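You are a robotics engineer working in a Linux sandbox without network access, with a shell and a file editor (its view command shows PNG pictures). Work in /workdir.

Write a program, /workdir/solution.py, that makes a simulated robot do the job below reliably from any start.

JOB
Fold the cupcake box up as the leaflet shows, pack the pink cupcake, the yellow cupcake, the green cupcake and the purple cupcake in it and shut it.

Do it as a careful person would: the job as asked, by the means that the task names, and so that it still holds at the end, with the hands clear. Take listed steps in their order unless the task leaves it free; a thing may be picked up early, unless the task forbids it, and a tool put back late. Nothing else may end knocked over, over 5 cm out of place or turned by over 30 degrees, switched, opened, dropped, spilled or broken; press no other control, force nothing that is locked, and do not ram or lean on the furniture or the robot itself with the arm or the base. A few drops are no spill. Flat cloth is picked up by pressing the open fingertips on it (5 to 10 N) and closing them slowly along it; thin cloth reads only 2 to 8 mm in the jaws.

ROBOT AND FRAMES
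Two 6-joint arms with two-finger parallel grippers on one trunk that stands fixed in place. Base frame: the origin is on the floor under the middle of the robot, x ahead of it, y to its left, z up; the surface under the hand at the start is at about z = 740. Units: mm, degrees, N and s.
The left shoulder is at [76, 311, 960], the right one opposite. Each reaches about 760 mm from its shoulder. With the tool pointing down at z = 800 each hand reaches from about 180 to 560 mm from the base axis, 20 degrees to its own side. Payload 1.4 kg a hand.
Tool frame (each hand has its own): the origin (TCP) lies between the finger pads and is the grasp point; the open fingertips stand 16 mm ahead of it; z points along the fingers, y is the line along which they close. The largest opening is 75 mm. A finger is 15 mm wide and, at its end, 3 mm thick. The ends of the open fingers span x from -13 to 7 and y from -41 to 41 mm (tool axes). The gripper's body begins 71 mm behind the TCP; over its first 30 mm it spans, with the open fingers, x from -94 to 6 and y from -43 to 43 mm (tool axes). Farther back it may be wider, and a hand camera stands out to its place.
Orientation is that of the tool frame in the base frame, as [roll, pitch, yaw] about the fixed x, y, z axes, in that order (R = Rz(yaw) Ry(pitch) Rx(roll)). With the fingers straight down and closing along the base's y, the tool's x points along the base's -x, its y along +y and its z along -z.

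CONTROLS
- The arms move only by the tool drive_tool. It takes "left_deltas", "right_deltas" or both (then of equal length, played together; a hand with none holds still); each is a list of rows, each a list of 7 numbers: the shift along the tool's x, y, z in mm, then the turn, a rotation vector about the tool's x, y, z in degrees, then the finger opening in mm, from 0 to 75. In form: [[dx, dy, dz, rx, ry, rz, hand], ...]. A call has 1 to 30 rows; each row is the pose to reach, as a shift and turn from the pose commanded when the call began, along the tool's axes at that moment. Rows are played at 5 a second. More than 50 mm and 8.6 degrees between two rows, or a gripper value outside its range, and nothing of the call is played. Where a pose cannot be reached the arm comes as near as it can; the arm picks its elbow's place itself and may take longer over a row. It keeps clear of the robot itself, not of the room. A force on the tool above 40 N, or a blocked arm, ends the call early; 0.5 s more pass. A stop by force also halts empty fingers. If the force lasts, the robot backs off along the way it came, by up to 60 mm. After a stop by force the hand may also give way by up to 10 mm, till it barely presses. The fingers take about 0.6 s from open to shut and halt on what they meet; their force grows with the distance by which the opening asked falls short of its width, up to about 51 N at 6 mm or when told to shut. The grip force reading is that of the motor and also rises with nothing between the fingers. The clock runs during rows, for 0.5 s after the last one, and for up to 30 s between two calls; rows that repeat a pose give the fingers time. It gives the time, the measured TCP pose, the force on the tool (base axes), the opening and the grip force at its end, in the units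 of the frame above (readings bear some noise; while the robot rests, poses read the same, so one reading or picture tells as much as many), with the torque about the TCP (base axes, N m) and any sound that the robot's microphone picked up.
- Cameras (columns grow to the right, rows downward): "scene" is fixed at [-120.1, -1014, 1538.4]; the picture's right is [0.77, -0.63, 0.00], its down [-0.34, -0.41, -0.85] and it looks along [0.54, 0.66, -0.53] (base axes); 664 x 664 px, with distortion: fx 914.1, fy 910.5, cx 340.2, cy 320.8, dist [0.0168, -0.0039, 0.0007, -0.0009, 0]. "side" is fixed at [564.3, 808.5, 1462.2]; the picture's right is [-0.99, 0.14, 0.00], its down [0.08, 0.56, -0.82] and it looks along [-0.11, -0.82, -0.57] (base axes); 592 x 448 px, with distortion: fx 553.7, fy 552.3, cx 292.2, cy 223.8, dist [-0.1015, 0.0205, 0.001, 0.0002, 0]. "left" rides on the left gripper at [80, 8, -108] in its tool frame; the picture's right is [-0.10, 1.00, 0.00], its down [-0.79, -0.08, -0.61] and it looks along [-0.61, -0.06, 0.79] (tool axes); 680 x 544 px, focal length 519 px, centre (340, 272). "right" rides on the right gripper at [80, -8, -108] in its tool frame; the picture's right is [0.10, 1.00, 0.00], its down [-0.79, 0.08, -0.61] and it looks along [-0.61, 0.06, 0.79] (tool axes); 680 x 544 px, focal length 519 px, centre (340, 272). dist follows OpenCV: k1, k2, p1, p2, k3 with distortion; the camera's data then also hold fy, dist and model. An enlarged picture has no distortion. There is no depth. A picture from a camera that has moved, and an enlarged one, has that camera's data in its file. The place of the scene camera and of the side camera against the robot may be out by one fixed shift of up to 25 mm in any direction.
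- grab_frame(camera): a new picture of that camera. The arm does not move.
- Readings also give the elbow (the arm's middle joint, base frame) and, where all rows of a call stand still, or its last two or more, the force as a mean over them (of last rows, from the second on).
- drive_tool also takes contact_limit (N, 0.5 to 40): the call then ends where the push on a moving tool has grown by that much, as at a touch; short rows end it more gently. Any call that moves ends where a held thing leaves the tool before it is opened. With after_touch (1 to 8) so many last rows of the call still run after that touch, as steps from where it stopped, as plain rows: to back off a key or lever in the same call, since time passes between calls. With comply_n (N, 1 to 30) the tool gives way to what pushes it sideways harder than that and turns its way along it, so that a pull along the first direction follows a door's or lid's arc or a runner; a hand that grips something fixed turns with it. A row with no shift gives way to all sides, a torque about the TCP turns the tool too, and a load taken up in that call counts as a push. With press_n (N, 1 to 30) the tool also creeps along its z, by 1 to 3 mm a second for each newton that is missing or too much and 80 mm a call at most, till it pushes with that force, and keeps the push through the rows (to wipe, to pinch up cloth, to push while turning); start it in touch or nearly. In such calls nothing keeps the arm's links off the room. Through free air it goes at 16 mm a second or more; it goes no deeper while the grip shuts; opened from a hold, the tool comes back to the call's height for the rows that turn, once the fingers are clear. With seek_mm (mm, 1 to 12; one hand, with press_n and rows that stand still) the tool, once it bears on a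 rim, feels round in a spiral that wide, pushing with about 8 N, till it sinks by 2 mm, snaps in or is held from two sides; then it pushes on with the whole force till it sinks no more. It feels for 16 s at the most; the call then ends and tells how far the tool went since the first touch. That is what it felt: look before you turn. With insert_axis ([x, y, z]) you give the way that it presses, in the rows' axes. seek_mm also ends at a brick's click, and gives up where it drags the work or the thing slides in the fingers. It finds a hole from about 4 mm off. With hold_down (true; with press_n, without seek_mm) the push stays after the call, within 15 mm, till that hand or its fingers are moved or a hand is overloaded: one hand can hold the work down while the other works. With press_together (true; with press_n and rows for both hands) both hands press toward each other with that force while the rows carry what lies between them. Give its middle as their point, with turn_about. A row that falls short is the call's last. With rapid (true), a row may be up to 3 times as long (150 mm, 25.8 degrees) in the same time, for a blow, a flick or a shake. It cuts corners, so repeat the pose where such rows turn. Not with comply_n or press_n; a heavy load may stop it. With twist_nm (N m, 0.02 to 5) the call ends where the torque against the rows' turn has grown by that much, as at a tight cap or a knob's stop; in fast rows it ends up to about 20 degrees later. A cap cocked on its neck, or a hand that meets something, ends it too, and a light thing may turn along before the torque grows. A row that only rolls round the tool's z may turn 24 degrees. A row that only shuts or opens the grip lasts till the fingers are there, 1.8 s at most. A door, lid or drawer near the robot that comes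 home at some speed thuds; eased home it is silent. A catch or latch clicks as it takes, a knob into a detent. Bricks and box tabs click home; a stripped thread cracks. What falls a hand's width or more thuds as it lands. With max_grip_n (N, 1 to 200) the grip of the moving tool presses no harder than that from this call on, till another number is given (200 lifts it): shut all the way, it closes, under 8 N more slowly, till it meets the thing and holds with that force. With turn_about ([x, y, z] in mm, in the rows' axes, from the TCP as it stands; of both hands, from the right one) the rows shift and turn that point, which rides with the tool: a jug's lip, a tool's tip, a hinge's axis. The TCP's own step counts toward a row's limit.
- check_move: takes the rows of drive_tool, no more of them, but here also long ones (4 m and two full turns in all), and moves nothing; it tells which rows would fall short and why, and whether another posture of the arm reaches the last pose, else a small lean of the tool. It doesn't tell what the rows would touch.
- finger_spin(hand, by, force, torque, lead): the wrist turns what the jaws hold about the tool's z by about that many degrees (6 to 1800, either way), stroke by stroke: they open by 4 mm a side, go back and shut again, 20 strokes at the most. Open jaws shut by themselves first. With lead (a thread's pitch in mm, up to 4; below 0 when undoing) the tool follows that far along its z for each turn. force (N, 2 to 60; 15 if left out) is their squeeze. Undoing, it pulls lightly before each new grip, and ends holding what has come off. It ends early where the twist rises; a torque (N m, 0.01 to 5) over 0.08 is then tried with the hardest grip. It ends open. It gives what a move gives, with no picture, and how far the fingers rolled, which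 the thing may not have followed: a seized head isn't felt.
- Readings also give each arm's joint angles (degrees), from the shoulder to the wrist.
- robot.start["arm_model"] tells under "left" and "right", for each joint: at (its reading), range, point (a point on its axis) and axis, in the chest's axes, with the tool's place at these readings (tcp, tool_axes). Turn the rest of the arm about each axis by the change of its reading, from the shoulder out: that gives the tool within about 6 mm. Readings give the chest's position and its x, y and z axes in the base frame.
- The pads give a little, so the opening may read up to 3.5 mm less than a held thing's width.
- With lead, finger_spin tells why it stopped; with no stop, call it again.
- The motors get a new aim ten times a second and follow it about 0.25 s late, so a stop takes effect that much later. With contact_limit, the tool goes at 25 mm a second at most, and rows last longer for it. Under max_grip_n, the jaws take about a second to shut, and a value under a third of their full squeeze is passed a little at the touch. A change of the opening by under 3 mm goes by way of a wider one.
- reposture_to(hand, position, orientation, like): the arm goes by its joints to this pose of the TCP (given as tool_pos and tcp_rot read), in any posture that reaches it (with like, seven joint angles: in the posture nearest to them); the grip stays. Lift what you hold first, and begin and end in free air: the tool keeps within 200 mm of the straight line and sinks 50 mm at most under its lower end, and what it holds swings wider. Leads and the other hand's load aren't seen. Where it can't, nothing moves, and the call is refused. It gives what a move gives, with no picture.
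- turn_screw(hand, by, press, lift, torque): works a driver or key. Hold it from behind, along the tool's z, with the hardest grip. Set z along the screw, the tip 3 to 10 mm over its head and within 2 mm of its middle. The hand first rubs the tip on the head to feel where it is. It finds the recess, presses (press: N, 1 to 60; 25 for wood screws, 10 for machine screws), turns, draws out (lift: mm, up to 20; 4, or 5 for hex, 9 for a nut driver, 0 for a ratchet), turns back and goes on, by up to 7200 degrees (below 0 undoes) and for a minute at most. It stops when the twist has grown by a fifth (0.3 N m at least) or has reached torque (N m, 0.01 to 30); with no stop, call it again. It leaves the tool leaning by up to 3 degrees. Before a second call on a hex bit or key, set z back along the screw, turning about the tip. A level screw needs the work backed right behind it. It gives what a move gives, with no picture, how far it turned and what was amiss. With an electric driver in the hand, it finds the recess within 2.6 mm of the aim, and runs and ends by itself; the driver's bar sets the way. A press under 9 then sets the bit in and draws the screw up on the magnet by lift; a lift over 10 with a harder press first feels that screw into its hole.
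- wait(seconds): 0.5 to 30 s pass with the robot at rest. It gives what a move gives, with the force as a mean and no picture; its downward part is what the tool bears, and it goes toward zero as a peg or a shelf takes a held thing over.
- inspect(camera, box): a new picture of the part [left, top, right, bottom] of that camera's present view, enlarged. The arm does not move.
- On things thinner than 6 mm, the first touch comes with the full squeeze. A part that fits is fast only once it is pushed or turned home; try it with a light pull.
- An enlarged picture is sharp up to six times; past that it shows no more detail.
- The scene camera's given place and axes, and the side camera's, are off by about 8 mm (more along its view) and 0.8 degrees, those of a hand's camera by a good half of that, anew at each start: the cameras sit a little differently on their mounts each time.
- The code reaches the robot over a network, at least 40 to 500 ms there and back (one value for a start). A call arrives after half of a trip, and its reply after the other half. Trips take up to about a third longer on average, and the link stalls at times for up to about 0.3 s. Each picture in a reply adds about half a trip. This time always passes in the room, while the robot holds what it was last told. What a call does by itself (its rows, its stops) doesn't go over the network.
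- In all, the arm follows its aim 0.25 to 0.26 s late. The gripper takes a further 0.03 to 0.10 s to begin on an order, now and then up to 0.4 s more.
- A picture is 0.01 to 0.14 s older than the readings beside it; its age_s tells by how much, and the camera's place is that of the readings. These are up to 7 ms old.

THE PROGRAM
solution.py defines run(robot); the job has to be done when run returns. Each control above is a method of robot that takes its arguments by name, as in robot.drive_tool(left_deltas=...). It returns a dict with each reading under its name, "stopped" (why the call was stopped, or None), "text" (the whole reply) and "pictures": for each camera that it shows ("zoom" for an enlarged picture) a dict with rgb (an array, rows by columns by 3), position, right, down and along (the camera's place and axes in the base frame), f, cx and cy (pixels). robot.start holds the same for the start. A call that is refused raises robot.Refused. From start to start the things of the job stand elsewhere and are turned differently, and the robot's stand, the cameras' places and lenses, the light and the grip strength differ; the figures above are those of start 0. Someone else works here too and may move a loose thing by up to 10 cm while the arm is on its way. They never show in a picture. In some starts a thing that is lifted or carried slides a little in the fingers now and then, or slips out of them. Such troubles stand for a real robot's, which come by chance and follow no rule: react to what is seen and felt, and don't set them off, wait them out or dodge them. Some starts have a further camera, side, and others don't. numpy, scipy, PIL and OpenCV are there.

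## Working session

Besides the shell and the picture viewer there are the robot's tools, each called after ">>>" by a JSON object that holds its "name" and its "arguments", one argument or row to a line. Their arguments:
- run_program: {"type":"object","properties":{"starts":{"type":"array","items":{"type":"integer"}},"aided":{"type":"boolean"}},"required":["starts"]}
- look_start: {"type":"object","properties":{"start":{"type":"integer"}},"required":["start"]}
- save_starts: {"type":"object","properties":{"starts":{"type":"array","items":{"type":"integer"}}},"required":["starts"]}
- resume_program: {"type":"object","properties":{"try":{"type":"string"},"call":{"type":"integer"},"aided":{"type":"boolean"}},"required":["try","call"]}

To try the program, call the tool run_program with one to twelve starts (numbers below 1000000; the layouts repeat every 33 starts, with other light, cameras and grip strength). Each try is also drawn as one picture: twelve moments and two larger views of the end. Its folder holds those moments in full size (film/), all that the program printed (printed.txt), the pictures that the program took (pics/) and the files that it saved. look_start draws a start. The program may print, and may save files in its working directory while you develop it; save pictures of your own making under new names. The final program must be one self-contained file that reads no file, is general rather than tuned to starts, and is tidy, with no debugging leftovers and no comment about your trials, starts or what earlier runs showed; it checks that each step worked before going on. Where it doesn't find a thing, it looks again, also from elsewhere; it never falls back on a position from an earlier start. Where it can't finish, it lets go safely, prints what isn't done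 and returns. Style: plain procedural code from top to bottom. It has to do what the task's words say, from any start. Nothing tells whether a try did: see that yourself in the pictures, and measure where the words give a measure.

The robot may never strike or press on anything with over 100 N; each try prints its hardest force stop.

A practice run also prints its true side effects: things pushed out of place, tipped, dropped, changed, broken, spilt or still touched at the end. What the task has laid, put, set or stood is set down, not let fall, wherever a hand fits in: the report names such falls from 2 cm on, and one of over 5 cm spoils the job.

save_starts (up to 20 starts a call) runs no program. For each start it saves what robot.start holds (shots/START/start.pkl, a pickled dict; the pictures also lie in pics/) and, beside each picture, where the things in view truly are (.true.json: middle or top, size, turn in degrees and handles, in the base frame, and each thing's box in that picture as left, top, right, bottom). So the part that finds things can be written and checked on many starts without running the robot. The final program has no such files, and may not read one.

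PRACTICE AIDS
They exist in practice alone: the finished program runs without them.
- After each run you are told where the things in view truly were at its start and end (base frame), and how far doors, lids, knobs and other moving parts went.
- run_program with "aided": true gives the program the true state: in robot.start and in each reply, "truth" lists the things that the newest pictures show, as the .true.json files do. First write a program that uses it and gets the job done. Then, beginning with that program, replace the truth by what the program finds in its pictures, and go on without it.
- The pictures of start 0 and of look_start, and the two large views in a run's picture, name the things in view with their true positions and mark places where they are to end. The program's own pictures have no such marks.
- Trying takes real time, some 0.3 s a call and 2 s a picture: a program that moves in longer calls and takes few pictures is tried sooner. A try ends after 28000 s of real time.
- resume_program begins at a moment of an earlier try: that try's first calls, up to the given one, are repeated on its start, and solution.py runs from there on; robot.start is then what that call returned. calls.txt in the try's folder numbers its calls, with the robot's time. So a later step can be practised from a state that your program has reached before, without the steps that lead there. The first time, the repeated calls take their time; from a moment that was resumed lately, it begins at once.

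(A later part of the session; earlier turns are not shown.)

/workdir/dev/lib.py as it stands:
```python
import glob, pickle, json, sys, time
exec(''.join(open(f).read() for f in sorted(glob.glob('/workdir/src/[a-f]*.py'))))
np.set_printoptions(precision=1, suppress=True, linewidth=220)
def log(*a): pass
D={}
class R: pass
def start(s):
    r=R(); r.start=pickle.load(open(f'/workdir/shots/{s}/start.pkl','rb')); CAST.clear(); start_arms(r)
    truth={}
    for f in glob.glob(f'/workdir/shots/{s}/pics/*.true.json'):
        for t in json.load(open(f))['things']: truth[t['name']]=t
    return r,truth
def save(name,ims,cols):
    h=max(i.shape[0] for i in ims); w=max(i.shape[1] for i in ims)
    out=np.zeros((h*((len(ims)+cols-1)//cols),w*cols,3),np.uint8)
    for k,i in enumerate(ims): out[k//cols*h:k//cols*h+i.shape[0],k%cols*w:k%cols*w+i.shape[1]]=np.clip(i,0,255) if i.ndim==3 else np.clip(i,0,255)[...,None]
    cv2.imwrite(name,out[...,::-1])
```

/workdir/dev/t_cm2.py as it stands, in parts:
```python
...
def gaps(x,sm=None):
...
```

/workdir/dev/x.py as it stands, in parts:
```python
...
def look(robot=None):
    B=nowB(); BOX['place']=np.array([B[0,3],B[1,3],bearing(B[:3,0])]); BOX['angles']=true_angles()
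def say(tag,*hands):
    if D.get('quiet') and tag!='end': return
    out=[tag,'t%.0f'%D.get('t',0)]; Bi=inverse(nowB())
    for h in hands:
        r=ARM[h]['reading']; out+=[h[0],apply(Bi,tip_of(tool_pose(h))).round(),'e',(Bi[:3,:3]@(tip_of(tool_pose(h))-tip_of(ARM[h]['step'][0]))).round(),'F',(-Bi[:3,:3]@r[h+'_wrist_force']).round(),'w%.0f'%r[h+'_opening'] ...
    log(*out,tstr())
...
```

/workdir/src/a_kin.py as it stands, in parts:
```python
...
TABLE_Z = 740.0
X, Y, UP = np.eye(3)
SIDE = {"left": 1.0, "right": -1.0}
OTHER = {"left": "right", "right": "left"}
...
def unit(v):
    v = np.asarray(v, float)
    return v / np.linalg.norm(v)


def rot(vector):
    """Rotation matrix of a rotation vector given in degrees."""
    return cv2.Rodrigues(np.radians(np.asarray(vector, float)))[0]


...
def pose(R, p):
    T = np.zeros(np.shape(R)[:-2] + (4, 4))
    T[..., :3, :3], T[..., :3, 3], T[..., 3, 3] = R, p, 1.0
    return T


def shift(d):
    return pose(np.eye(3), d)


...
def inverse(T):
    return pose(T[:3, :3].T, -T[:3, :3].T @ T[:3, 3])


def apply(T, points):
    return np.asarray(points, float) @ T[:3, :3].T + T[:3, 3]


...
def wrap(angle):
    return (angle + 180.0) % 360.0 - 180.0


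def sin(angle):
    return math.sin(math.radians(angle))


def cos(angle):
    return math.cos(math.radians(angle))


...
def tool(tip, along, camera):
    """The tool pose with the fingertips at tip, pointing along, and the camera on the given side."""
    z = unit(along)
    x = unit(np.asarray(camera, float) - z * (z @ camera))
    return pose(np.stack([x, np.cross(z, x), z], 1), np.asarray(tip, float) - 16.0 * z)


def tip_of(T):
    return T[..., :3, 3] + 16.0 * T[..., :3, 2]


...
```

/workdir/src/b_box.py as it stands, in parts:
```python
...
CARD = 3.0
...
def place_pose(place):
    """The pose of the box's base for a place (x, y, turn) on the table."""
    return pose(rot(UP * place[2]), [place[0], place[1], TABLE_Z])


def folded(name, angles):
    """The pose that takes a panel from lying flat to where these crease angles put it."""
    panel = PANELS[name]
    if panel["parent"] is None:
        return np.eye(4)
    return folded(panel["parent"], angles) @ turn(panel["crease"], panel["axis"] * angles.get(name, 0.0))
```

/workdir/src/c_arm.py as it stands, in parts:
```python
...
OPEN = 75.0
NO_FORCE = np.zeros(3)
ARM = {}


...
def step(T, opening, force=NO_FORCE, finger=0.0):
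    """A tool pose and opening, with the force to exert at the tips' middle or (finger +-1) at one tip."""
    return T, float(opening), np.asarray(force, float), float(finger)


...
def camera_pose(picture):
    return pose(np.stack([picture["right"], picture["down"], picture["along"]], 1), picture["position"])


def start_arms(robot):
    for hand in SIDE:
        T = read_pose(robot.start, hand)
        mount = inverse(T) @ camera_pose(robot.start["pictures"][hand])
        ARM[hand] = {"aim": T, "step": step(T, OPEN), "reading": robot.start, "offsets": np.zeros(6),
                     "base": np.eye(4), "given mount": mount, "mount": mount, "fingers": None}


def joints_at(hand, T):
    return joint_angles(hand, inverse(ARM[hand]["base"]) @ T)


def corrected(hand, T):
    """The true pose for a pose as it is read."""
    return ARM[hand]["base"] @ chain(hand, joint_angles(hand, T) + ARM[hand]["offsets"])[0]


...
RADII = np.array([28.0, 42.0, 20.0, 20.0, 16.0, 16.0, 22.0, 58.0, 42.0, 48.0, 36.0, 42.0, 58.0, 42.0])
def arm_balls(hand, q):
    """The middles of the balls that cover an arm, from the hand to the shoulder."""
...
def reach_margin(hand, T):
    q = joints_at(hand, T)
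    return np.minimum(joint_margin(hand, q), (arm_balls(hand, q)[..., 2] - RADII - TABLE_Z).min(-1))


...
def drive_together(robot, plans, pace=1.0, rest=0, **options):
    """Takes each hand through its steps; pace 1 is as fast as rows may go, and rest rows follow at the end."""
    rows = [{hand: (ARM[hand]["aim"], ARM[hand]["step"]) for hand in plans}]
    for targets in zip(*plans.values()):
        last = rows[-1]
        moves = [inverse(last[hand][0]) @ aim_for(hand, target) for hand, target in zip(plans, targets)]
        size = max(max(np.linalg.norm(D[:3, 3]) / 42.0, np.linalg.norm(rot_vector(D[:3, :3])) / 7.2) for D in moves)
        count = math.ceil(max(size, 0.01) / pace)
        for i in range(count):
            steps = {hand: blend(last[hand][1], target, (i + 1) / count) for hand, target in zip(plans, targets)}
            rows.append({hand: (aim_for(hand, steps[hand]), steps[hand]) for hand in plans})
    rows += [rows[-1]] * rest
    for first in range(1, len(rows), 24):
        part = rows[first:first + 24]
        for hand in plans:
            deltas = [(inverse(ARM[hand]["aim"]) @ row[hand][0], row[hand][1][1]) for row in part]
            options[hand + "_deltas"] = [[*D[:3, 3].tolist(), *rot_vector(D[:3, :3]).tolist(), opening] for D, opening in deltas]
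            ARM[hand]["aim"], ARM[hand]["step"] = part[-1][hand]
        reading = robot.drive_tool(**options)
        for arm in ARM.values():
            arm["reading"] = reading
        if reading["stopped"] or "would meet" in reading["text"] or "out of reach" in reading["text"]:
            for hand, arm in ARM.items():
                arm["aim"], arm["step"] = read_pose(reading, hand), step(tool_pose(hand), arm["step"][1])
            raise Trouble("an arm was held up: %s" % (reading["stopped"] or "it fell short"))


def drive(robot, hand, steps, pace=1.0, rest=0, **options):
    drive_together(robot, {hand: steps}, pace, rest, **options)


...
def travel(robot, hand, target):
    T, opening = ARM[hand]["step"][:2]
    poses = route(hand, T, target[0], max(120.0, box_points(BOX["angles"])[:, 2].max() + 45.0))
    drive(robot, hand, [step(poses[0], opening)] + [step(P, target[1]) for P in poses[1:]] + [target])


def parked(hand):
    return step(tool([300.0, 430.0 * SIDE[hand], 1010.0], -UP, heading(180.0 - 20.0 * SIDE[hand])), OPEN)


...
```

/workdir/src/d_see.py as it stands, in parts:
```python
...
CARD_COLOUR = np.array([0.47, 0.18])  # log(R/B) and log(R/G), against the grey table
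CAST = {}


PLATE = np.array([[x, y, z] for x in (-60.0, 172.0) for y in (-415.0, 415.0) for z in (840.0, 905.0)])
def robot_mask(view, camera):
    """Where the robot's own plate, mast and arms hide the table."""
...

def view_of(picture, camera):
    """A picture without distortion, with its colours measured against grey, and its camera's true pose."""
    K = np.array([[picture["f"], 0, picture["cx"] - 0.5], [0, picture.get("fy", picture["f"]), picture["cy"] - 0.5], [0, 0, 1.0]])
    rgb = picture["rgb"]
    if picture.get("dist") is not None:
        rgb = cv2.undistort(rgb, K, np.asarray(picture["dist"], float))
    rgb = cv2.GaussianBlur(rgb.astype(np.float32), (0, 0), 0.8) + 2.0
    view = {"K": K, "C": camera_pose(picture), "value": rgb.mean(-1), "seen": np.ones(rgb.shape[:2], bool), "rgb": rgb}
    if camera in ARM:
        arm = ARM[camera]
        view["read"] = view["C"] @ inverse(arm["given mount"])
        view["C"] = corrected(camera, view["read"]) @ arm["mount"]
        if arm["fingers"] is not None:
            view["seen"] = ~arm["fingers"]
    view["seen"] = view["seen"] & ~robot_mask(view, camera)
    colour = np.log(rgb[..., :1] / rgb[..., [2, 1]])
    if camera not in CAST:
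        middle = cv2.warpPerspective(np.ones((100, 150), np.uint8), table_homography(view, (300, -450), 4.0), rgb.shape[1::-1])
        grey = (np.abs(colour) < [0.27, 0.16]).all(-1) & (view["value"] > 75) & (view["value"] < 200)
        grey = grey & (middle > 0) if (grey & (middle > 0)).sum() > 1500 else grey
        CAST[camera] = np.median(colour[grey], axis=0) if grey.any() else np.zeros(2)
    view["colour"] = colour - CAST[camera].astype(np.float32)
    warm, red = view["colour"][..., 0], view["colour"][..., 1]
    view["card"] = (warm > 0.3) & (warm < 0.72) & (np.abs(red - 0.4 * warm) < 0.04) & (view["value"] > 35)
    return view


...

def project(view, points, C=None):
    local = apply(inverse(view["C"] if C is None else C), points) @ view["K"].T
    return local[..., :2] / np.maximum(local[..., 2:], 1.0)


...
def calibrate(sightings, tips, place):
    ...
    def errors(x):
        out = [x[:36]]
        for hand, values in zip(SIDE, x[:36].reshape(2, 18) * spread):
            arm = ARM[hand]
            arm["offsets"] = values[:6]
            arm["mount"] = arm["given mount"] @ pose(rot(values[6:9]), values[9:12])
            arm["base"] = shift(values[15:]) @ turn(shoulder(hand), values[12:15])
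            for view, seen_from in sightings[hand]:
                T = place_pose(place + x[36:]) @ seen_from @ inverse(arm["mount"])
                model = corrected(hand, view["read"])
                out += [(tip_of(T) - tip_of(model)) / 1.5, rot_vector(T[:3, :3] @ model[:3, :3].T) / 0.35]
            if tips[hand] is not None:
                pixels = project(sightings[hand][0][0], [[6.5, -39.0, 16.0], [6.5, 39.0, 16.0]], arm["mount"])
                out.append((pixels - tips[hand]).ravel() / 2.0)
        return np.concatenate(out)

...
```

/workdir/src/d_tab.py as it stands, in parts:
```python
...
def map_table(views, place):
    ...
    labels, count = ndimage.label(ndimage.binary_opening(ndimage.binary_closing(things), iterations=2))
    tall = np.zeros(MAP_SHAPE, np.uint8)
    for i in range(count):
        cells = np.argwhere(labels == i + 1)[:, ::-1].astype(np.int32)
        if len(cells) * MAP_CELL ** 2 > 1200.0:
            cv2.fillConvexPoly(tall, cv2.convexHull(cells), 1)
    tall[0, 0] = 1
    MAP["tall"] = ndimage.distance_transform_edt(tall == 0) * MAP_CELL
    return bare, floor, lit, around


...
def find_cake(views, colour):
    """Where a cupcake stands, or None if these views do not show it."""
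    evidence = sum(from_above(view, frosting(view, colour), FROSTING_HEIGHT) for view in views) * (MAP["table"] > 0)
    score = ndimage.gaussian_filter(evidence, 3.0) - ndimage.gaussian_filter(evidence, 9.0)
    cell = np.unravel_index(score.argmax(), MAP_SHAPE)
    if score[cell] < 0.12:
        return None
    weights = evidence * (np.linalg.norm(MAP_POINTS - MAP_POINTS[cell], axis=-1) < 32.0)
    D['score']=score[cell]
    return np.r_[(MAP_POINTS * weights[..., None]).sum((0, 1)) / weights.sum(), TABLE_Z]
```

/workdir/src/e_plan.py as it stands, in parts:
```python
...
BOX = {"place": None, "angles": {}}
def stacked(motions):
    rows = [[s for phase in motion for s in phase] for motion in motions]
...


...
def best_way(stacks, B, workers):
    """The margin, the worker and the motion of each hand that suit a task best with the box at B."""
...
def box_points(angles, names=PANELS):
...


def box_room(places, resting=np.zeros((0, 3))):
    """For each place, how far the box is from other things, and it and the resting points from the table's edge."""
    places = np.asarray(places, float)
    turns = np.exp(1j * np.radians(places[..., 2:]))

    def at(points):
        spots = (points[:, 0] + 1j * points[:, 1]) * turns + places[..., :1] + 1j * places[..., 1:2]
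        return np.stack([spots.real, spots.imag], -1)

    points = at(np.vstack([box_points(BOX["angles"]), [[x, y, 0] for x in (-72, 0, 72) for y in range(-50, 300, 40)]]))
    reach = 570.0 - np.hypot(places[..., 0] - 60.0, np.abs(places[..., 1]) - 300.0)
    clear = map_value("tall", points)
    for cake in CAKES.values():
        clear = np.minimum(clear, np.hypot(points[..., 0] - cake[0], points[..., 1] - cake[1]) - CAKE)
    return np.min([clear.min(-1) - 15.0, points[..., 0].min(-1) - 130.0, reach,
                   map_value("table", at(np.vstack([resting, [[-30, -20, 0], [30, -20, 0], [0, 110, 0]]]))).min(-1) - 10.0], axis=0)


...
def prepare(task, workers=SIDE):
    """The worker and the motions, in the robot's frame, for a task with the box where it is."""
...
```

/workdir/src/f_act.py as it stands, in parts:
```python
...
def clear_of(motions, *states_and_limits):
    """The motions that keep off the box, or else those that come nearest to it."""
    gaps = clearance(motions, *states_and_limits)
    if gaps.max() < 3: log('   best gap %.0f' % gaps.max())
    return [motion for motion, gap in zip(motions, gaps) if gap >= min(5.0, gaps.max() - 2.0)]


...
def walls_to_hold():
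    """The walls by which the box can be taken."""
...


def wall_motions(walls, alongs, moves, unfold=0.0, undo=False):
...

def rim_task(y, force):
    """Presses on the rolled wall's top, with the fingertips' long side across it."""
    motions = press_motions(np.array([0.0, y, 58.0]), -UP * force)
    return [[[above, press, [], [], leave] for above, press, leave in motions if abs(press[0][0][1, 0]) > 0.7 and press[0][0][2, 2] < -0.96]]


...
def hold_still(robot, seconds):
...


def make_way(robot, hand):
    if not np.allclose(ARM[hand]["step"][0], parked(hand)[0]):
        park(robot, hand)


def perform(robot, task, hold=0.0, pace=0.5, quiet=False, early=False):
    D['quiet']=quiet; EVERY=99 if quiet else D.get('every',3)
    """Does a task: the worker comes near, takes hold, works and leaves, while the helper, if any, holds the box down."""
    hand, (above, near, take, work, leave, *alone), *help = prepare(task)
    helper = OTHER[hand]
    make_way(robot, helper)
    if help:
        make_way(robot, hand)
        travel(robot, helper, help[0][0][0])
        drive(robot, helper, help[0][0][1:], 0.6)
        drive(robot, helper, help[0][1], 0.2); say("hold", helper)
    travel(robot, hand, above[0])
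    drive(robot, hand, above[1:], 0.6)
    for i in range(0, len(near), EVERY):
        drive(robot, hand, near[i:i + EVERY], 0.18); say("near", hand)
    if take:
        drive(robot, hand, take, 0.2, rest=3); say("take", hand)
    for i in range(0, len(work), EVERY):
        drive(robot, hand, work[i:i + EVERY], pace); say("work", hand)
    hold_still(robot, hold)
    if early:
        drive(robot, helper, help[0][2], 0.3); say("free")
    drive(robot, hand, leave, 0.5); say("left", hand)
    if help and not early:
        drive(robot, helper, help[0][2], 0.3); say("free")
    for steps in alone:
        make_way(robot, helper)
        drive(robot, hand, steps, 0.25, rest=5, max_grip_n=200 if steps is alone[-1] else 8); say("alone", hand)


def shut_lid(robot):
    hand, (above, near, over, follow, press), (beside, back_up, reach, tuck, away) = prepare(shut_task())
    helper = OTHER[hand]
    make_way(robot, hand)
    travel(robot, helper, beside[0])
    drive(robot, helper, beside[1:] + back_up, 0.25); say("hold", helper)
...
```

View /workdir/pics/m.png

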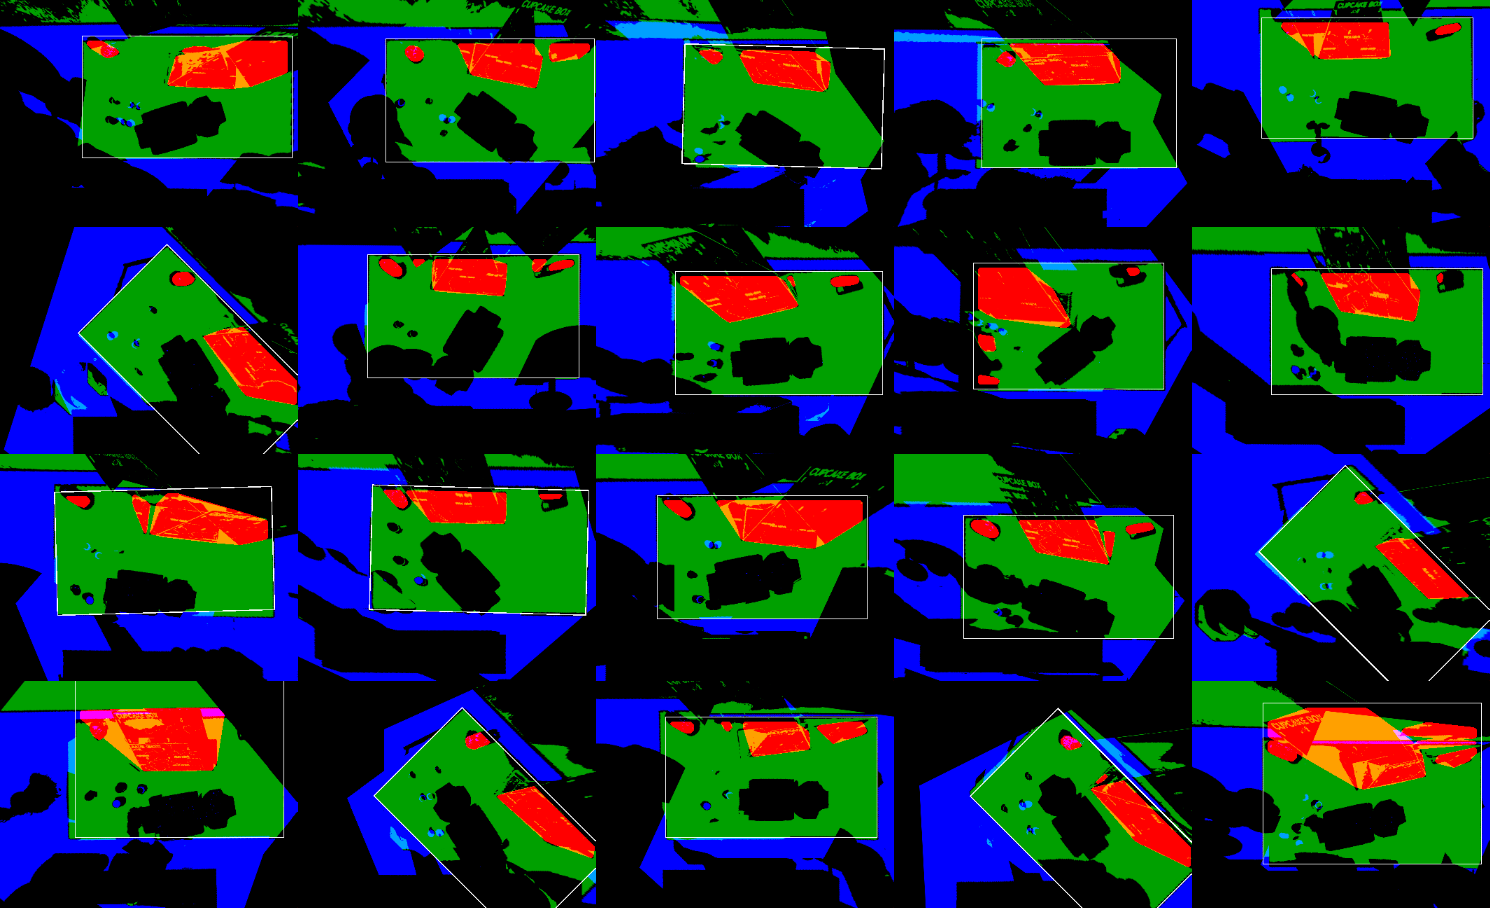

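```bash
cd /workdir
python - <<'E'
s=open('src/d_see.py').read()
a=s.index('def view_of'); b=s.index('    colour = np.log(rgb')
s=s[:a]+'''def true_camera(camera, given):
    if camera in ARM:
        return corrected(camera, given @ inverse(ARM[camera]["given mount"])) @ ARM[camera]["mount"]
    return FIXED.get(camera, np.eye(4)) @ given


def lens_of(picture):
    return np.array([[picture["f"], 0, picture["cx"] - 0.5], [0, picture.get("fy", picture["f"]), picture["cy"] - 0.5], [0, 0, 1.0]])


def view_of(picture, camera):
    """A picture without distortion, with its colours measured against grey, and its camera's true pose."""
    K, rgb, given = lens_of(picture), picture["rgb"], camera_pose(picture)
    if picture.get("dist") is not None:
        rgb = cv2.undistort(rgb, K, np.asarray(picture["dist"], float))
    rgb = cv2.GaussianBlur(rgb.astype(np.float32), (0, 0), 0.8) + 2.0
    view = {"camera": camera, "K": K, "given": given, "C": true_camera(camera, given), "rgb": rgb, "value": rgb.mean(-1)}
    view["seen"] = ~robot_mask(view, camera)
    if camera in ARM and ARM[camera]["fingers"] is not None:
        view["seen"] &= ~ARM[camera]["fingers"]
'''+s[b:]
s=s.replace("CAST = {}\n","CAST = {}\nFIXED = {}  # what takes each fixed camera from its given pose to its true one\n")
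s=s.replace('''def project(view''','''def enlarge(robot, camera, points):
    """An enlarged view of these points from a fixed camera; None if it does not see them."""
    picture = robot.start["pictures"][camera]
    size = np.array(picture["rgb"].shape[1::-1])
    pixels = project({"K": lens_of(picture)}, points, true_camera(camera, camera_pose(picture)))
    low, high = np.clip(pixels.min(0), 0, size), np.clip(pixels.max(0), 0, size)
    if (high - low).min() < 20:
        return None
    return view_of(robot.inspect(camera=camera, box=[int(edge) for edge in (*low, *high)])["pictures"]["zoom"], camera)


def project(view''')
s=s.replace('''model = corrected(hand, view["read"])''','''model = corrected(hand, view["given"] @ inverse(arm["given mount"]))''')
open('src/d_see.py','w').write(s)

s=open('src/d_tab.py').read()
s=s.replace("if score[cell] < 0.12:","if score[cell] < 0.22:").replace("    D['score']=score[cell]\n","").replace("    return bare, floor, lit, around\n","")
open('src/d_tab.py','w').write(s)

s=open('src/c_arm.py').read()
a=s.index('def parked')
s=s[:a]+'''def aimed(hand, eye, target):
    """The tool pose whose camera stands at the eye and sees the target just above the gap between the fingers."""
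    along = unit(target - eye)
    right = unit(np.cross(UP, along))
    return pose(np.stack([right, np.cross(along, right), along], 1) @ rot(-X * 14.0), eye) @ inverse(ARM[hand]["mount"])


def parked(robot, hand, target):
    """A pose out of the other arm's way, and if it can be out of the fixed cameras', that looks at the target."""
    def merit(T):
        balls = arm_balls(hand, joints_at(hand, T)) - target
        rays = [unit(picture["position"] - target) for camera, picture in robot.start["pictures"].items() if camera not in ARM]
        return min(reach_margin(hand, T) * 20.0, 170.0, *((np.linalg.norm(np.cross(balls, ray), axis=1) - RADII).min() for ray in rays))

    return max((aimed(hand, np.array([x, y * SIDE[hand], z]), target) for x, y, z in EYES), key=merit)


def park(robot, hand, target=None):
    """Takes a hand out of the way, where it looks at the target, or else at the box."""
    if target is None:
        target = apply(place_pose(BOX["place"]), box_points(BOX["angles"]).mean(0))
    if ARM[hand]["watches"] is None or np.linalg.norm(ARM[hand]["watches"] - target) > 70.0:
        travel(robot, hand, step(parked(robot, hand, target), OPEN))
        ARM[hand]["watches"] = target
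'''
s=s.replace('"fingers": None}','"fingers": None, "watches": None}')
s=s.replace('''            ARM[hand]["aim"], ARM[hand]["step"] = part[-1][hand]
''','''            ARM[hand]["aim"], ARM[hand]["step"] = part[-1][hand]
            ARM[hand]["watches"] = None
''')
s=s.replace("ARM = {}\n","EYES = [(260.0, 450.0, 1160.0), (380.0, 470.0, 1160.0), (170.0, 560.0, 1160.0), (330.0, 600.0, 1160.0), (330.0, 400.0, 1260.0)]\nARM = {}\n")
open('src/c_arm.py','w').write(s)

s=open('src/e_plan.py').read()
s=s.replace('''    points = at(np.vstack([box_points(BOX["angles"]), [[x, y, 0] for x in (-72, 0, 72) for y in range(-50, 300, 40)]]))
''','''    outline = np.vstack([box_points(BOX["angles"]), [[x, y, 0] for x in (-72, 0, 72) for y in range(-50, 100, 40)],
                         apply(folded("lid", BOX["angles"]), [[x, y, 0] for x in (-72, 0, 72) for y in range(150, 300, 40)])])
    points = at(outline)
''').replace("points[..., 0].min(-1) - 130.0, reach,","(points[..., 0] - 130.0 - 55.0 * (outline[:, 2] > 80.0)).min(-1), reach,")
open('src/e_plan.py','w').write(s)

s=open('src/f_act.py').read()
a=s.index('def make_way')
s=s[:a]+'''def make_way(robot, hand):
    if ARM[hand]["watches"] is None:
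        park(robot, hand)


def perform(robot, task, hold=0.0, pace=0.5, early=False):
    """Does a task: the worker comes near, takes hold, works and leaves, while the helper, if any, holds the box down."""
    hand, (above, near, take, work, leave, *alone), *help = prepare(task)
    helper = OTHER[hand]
    make_way(robot, helper)
    if help:
        make_way(robot, hand)
        travel(robot, helper, help[0][0][0])
        drive(robot, helper, help[0][0][1:], 0.6)
        drive(robot, helper, help[0][1], 0.2); say("hold", helper)
    travel(robot, hand, above[0])
    drive(robot, hand, above[1:], 0.6)
    drive(robot, hand, near, 0.18); say("near", hand)
    if take:
        drive(robot, hand, take, 0.2, rest=3); say("take", hand)
    drive(robot, hand, work, pace); say("work", hand)
    hold_still(robot, hold)
    if early:
        drive(robot, helper, help[0][2], 0.3)
    drive(robot, hand, leave, 0.5); say("left", hand)
    if help and not early:
        drive(robot, helper, help[0][2], 0.3)
    for steps in alone:
        make_way(robot, helper)
        drive(robot, hand, steps, 0.25, rest=5, max_grip_n=200 if steps is alone[-1] else 8); say("alone", hand)
    park(robot, hand)


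def shut_lid(robot, task):
    hand, (above, near, over, follow, press), (beside, back_up, reach, tuck, away) = prepare(task)
    helper = OTHER[hand]
    make_way(robot, hand)
    travel(robot, helper, beside[0])
    drive(robot, helper, beside[1:] + back_up, 0.25); say("hold", helper)
    travel(robot, hand, above[0])
    drive(robot, hand, near + over, 0.22); say("over", hand)
    drive(robot, helper, reach, 0.4); say("reach", helper)
    drive_together(robot, {hand: follow, helper: tuck}, 0.15); say("tuck", hand, helper)
    drive(robot, helper, away, 0.4)
    drive(robot, hand, press, 0.2); say("press", hand)


def carry(robot, goal):
    """Slides the box to a place, by a wall that stands or else by its floor, in several goes if need be."""
    for _ in range(7):
        here = BOX["place"]
        way = goal - here
        way[2] = wrap(way[2])
        if np.abs(way * [1, 1, 3]).max() < 18.0:
            return
        for share in (1.0, 0.7, 0.5, 0.3):
            moves = [inverse(place_pose(here)) @ place_pose(here + way * share * t) for t in np.linspace(0, 1, 7)]
            task = [wall_motions(walls_to_hold(), (-35, 35), moves) if walls_to_hold() else drag_motions(moves)]
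            if best_way([stacked(task[0])], place_pose(here), SIDE)[0] > 3.0:
                break
        BOX["next"] = here + way * share
        perform(robot, task)
        look(robot)
        log("   carried", share, BOX["place"].round(), "for", (here + way * share).round())
'''
s=s.replace('''def rim_task''','''def drag_motions(moves):
    """Ways to take the flat card through these moves with both open fingertips pressed on it."""
    motions = []
    for y in (0.0, 60.0):
        path = np.array([apply(move, [0.0, y, 0.0]) for move in moves])
        pulls = [way / max(np.linalg.norm(way), 12.0) * 4.0 for way in np.diff(path, axis=0)]
        for camera in map(heading, range(0, 360, 30)):
            for slant in (-15, 0, 15, 30):
                T = tool([0.0, y, CARD + 6.5 * abs(sin(slant))], camera * sin(slant) - UP * cos(slant), camera)
                motions.append([[step(shift(UP * height) @ T, OPEN) for height in (65.0, 12.0)], [step(T, OPEN), step(T, OPEN, -UP * 9.0)], [],
                                [step(move @ T, OPEN, pull - UP * 9.0) for move, pull in zip(moves, pulls[:1] + pulls)],
                                [step(shift(UP * height) @ moves[-1] @ T, OPEN) for height in (0.0, 65.0)]])
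    return motions


def rim_task''')
s=s.replace("    if gaps.max() < 3: log('   best gap %.0f' % gaps.max())\n",'    log("   best gap %.0f" % gaps.max()) if gaps.max() < 0 else None\n')
open('src/f_act.py','w').write(s)
E
python - <<'E'
exec(open('/workdir/dev/lib.py').read())
r,t=start(0)
for h in SIDE:
  for tg in ([430,0,740],[400,-350,760],[550,-200,740],[300,100,740],[280,-420,740]):
    tg=np.array(tg,float)
    print(h,tg,[ (round(float(reach_margin(h,aimed(h,np.array([x,y*SIDE[h],z]),tg)))), tip_of(aimed(h,np.array([x,y*SIDE[h],z]),tg)).round().tolist()) for x,y,z in EYES[:3]], project({'K':lens_of(r.start['pictures'][h])},tg,parked(r,h,tg)@ARM[h]['mount']))
E
```

```text
left [430.   0. 740.] [(-14, [305.0, 333.0, 1082.0]), (-27, [394.0, 346.0, 1081.0]), (-34, [227.0, 439.0, 1098.0])] [339.5 142.1]
left [ 400. -350.  760.] [(-32, [285.0, 311.0, 1117.0]), (-52, [384.0, 329.0, 1118.0]), (-53, [206.0, 421.0, 1125.0])] [339.5 142.1]
left [ 550. -200.  740.] [(-18, [316.0, 325.0, 1107.0]), (-40, [414.0, 338.0, 1105.0]), (-43, [233.0, 434.0, 1117.0])] [339.5 142.1]
left [300. 100. 740.] [(-14, [273.0, 339.0, 1064.0]), (-24, [356.0, 358.0, 1068.0]), (-30, [204.0, 440.0, 1082.0])] [339.5 142.1]
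left [ 280. -420.  740.] [(-38, [264.0, 309.0, 1118.0]), (-58, [365.0, 329.0, 1120.0]), (-56, [186.0, 418.0, 1125.0])] [339.5 142.1]
right [430.   0. 740.] [(-13, [305.0, -334.0, 1082.0]), (-27, [394.0, -347.0, 1081.0]), (-34, [227.0, -440.0, 1097.0])] [339.5 142. ]
right [ 400. -350.  760.] [(-5, [324.0, -405.0, 1036.0]), (-4, [391.0, -407.0, 1028.0]), (-10, [250.0, -488.0, 1059.0])] [339.5 142. ]
right [ 550. -200.  740.] [(-3, [348.0, -376.0, 1068.0]), (-20, [437.0, -381.0, 1058.0]), (-18, [263.0, -473.0, 1087.0])] [339.5 142. ]
right [300. 100. 740.] [(-24, [270.0, -321.0, 1090.0]), (-38, [363.0, -340.0, 1093.0]), (-43, [197.0, -427.0, 1103.0])] [339.5 142. ]
right [ 280. -420.  740.] [(-2, [280.0, -421.0, 1017.0]), (-57, [327.0, -443.0, 1026.0]), (-3, [219.0, -499.0, 1035.0])] [339.5 142. ]
```

```bash
cd /workdir; python - <<'E'
s=open('src/c_arm.py').read()
a=s.index('def parked'); b=s.index('def park(')
s=s[:a]+'''def parked(robot, hand, target):
    """A high pose on the hand's own side that looks at the target and, if it can be, hides it from no fixed camera."""
    poses = np.array([aimed(hand, np.array([x, y * SIDE[hand], z]), target)
                      for x in (150.0, 220.0, 290.0, 360.0) for y in (430.0, 500.0, 570.0) for z in (1040.0, 1080.0, 1120.0, 1160.0)])
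    balls = arm_balls(hand, joints_at(hand, poses))
    height = tip_of(poses)[:, 2] - TABLE_Z
    merit = np.minimum(reach_margin(hand, poses), 6.0) * 40.0 + height + np.minimum(height - 260.0, 0.0) * 3.0
    for camera in robot.start["pictures"].keys() - ARM.keys():
        sight = unit(robot.start["pictures"][camera]["position"] - target)
        merit += (np.linalg.norm(np.cross(balls - target, sight), axis=-1) - RADII).min(1).clip(0.0, 170.0) / 2
    return poses[merit.argmax()]


'''+s[b:]
import re
s=re.sub(r"EYES = .*\n","",s)
open('src/c_arm.py','w').write(s)
E
python - <<'E'
exec(open('/workdir/dev/lib.py').read())
for s in (0,5):
 r,t=start(s)
 for h in SIDE:
  for tg in ([430,0,740],[400,-350,760],[550,-200,740],[300,100,740],[280,-420,740]):
    tg=np.array(tg,float); T=parked(r,h,tg)
    print(h,tg,reach_margin(h,T).round(),tip_of(T).round(),(T@ARM[h]['mount'])[:3,3].round(),joints_at(h,T).round())
E
```

```text
left [430.   0. 740.] 5.0 [ 331.  306. 1012.] [ 290.  430. 1080.] [-12.  -2.  96.  83.  61. -78.]
left [ 400. -350.  760.] -5.0 [ 311.  287. 1014.] [ 290.  430. 1040.] [ -20.    0.   99.   93.   45. -102.]
left [ 550. -200.  740.] 8.0 [ 287.  303. 1005.] [ 220.  430. 1040.] [-25. -15. 112.  80.  47. -81.]
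left [300. 100. 740.] 3.0 [249. 314. 994.] [ 220.  430. 1080.] [-12. -17. 111.  85.  69. -83.]
left [ 280. -420.  740.] -13.0 [ 289.  285. 1014.] [ 290.  430. 1040.] [ -20.    1.   99.  101.   47. -114.]
right [430.   0. 740.] 6.0 [ 331. -307. 1011.] [ 290. -430. 1080.] [-12.  -2.  96.  82.  61. -78.]
right [ 400. -350.  760.] 7.0 [ 249. -399. 1016.] [ 150. -430. 1120.] [-28. -13. 103.  81.  81. -39.]
right [ 550. -200.  740.] 9.0 [ 320. -361. 1037.] [ 220. -430. 1120.] [-19.  -6.  94.  79.  72. -46.]
right [300. 100. 740.] -1.0 [ 294. -292.  988.] [ 290. -430. 1040.] [ -16.   -3.  104.   89.   55. -102.]
right [ 280. -420.  740.] 7.0 [ 285. -450. 1022.] [ 290. -500. 1160.] [ -17.  -10.  104.   81.  102. -109.]
left [430.   0. 740.] 5.0 [ 278.  310. 1016.] [ 220.  430. 1080.] [-17. -14. 106.  83.  60. -74.]
left [ 400. -350.  760.] -5.0 [ 310.  286. 1015.] [ 290.  430. 1040.] [ -20.    0.   99.   93.   45. -102.]
left [ 550. -200.  740.] 8.0 [ 286.  302. 1006.] [ 220.  430. 1040.] [-25. -15. 112.  80.  47. -81.]
left [300. 100. 740.] 3.0 [248. 313. 995.] [ 220.  430. 1080.] [-12. -17. 111.  85.  69. -82.]
left [ 280. -420.  740.] -13.0 [ 288.  284. 1015.] [ 290.  430. 1040.] [ -20.    1.   99.  101.   47. -114.]
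right [430.   0. 740.] 6.0 [ 330. -306. 1010.] [ 290. -430. 1080.] [-12.  -2.  96.  82.  61. -78.]
right [ 400. -350.  760.] 7.0 [ 249. -398. 1016.] [ 150. -430. 1120.] [-27. -13. 103.  81.  81. -39.]
right [ 550. -200.  740.] 10.0 [ 319. -360. 1036.] [ 220. -430. 1120.] [-19.  -7.  94.  78.  72. -46.]
right [300. 100. 740.] -1.0 [ 292. -292.  988.] [ 290. -430. 1040.] [ -16.   -3.  105.   89.   55. -102.]
right [ 280. -420.  740.] 7.0 [ 283. -451. 1021.] [ 290. -500. 1160.] [ -17.  -11.  105.   81.  102. -109.]
```

```bash
cd /workdir; python - <<'E'
s=open('src/c_arm.py').read()
a=s.index('def aimed'); b=s.index('def park(')
s=s[:a]+'''def aimed(hand, eye, target):
    """Tool poses whose camera stands at the eye and sees the target just above the gap between the fingers."""
    along = unit(target - eye)
    right = unit(np.cross(X + UP, along))
    return pose(np.stack([right, np.cross(along, right), along], 1) @ ROLLS @ rot(-X * 14.0), eye) @ inverse(ARM[hand]["mount"])


def parked(robot, hand, target):
    """A high pose on the hand's own side that looks at the target and, if it can be, hides it from no fixed camera."""
    poses = np.vstack([aimed(hand, np.array([x, y * SIDE[hand], z]), target)
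                       for x in (170.0, 250.0, 330.0) for y in (400.0, 480.0, 560.0) for z in (1060.0, 1100.0, 1140.0, 1180.0)])
    balls, tips = arm_balls(hand, joints_at(hand, poses)), tip_of(poses)
    merit = 40.0 * np.minimum(reach_margin(hand, poses), 6.0) + tips[:, 2] + 3.0 * np.minimum(tips[:, 2], TABLE_Z + 270.0)
    merit += 2.0 * np.minimum(tips[:, 1] * SIDE[hand], 340.0)
    for camera in robot.start["pictures"].keys() - ARM.keys():
        sight = unit(robot.start["pictures"][camera]["position"] - target)
        merit += (np.linalg.norm(np.cross(balls - target, sight), axis=-1) - RADII).min(1).clip(0.0, 170.0) / 2
    return poses[merit.argmax()]


'''+s[b:]
s=s.replace("ARM = {}\n","ROLLS = np.array([rot(UP * angle) for angle in range(-120, 121, 20)])\nARM = {}\n")
open('src/c_arm.py','w').write(s)
E
python - <<'E'
exec(open('/workdir/dev/lib.py').read())
for s in (0,):
 r,t=start(s)
 for h in SIDE:
  for tg in ([430,0,740],[400,-350,760],[550,-200,740],[300,100,740],[280,-420,740]):
    tg=np.array(tg,float); T=parked(r,h,tg)
    print(h,tg,reach_margin(h,T).round(),tip_of(T).round(),(T@ARM[h]['mount'])[:3,3].round(),joints_at(h,T).round())
E
```

```text
left [430.   0. 740.] 6.0 [ 215.  293. 1090.] [ 170.  400. 1180.] [  2. -54. 114.  82.  76. -98.]
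left [ 400. -350.  760.] 4.0 [ 330.  259. 1059.] [ 330.  400. 1100.] [ -14.  -15.  103.   82.   44. -114.]
left [ 550. -200.  740.] 6.0 [ 367.  343. 1021.] [ 330.  480. 1060.] [ -26.    1.   95.   82.   47. -105.]
left [300. 100. 740.] 8.0 [ 202.  292. 1005.] [ 170.  400. 1100.] [  5. -50. 126.  80.  77. -85.]
left [ 280. -420.  740.] -6.0 [ 317.  257. 1029.] [ 330.  400. 1060.] [ -13.   -2.   97.   94.   45. -114.]
right [430.   0. 740.] 6.0 [ 216. -293. 1090.] [ 170. -400. 1180.] [  1. -54. 114.  82.  75. -99.]
right [ 400. -350.  760.] 9.0 [ 242. -362. 1057.] [ 170. -400. 1180.] [ 15. -35. 115.  79. 113. -61.]
right [ 550. -200.  740.] 9.0 [ 265. -334. 1089.] [ 170. -400. 1180.] [  4. -31. 102.  79.  94. -54.]
right [300. 100. 740.] 5.0 [ 260. -266. 1001.] [ 250. -400. 1060.] [ -9. -22. 115.  83.  56. -96.]
right [ 280. -420.  740.] 6.0 [ 207. -438. 1044.] [ 170. -480. 1180.] [-21. -33. 115.  82. 101. -99.]
```

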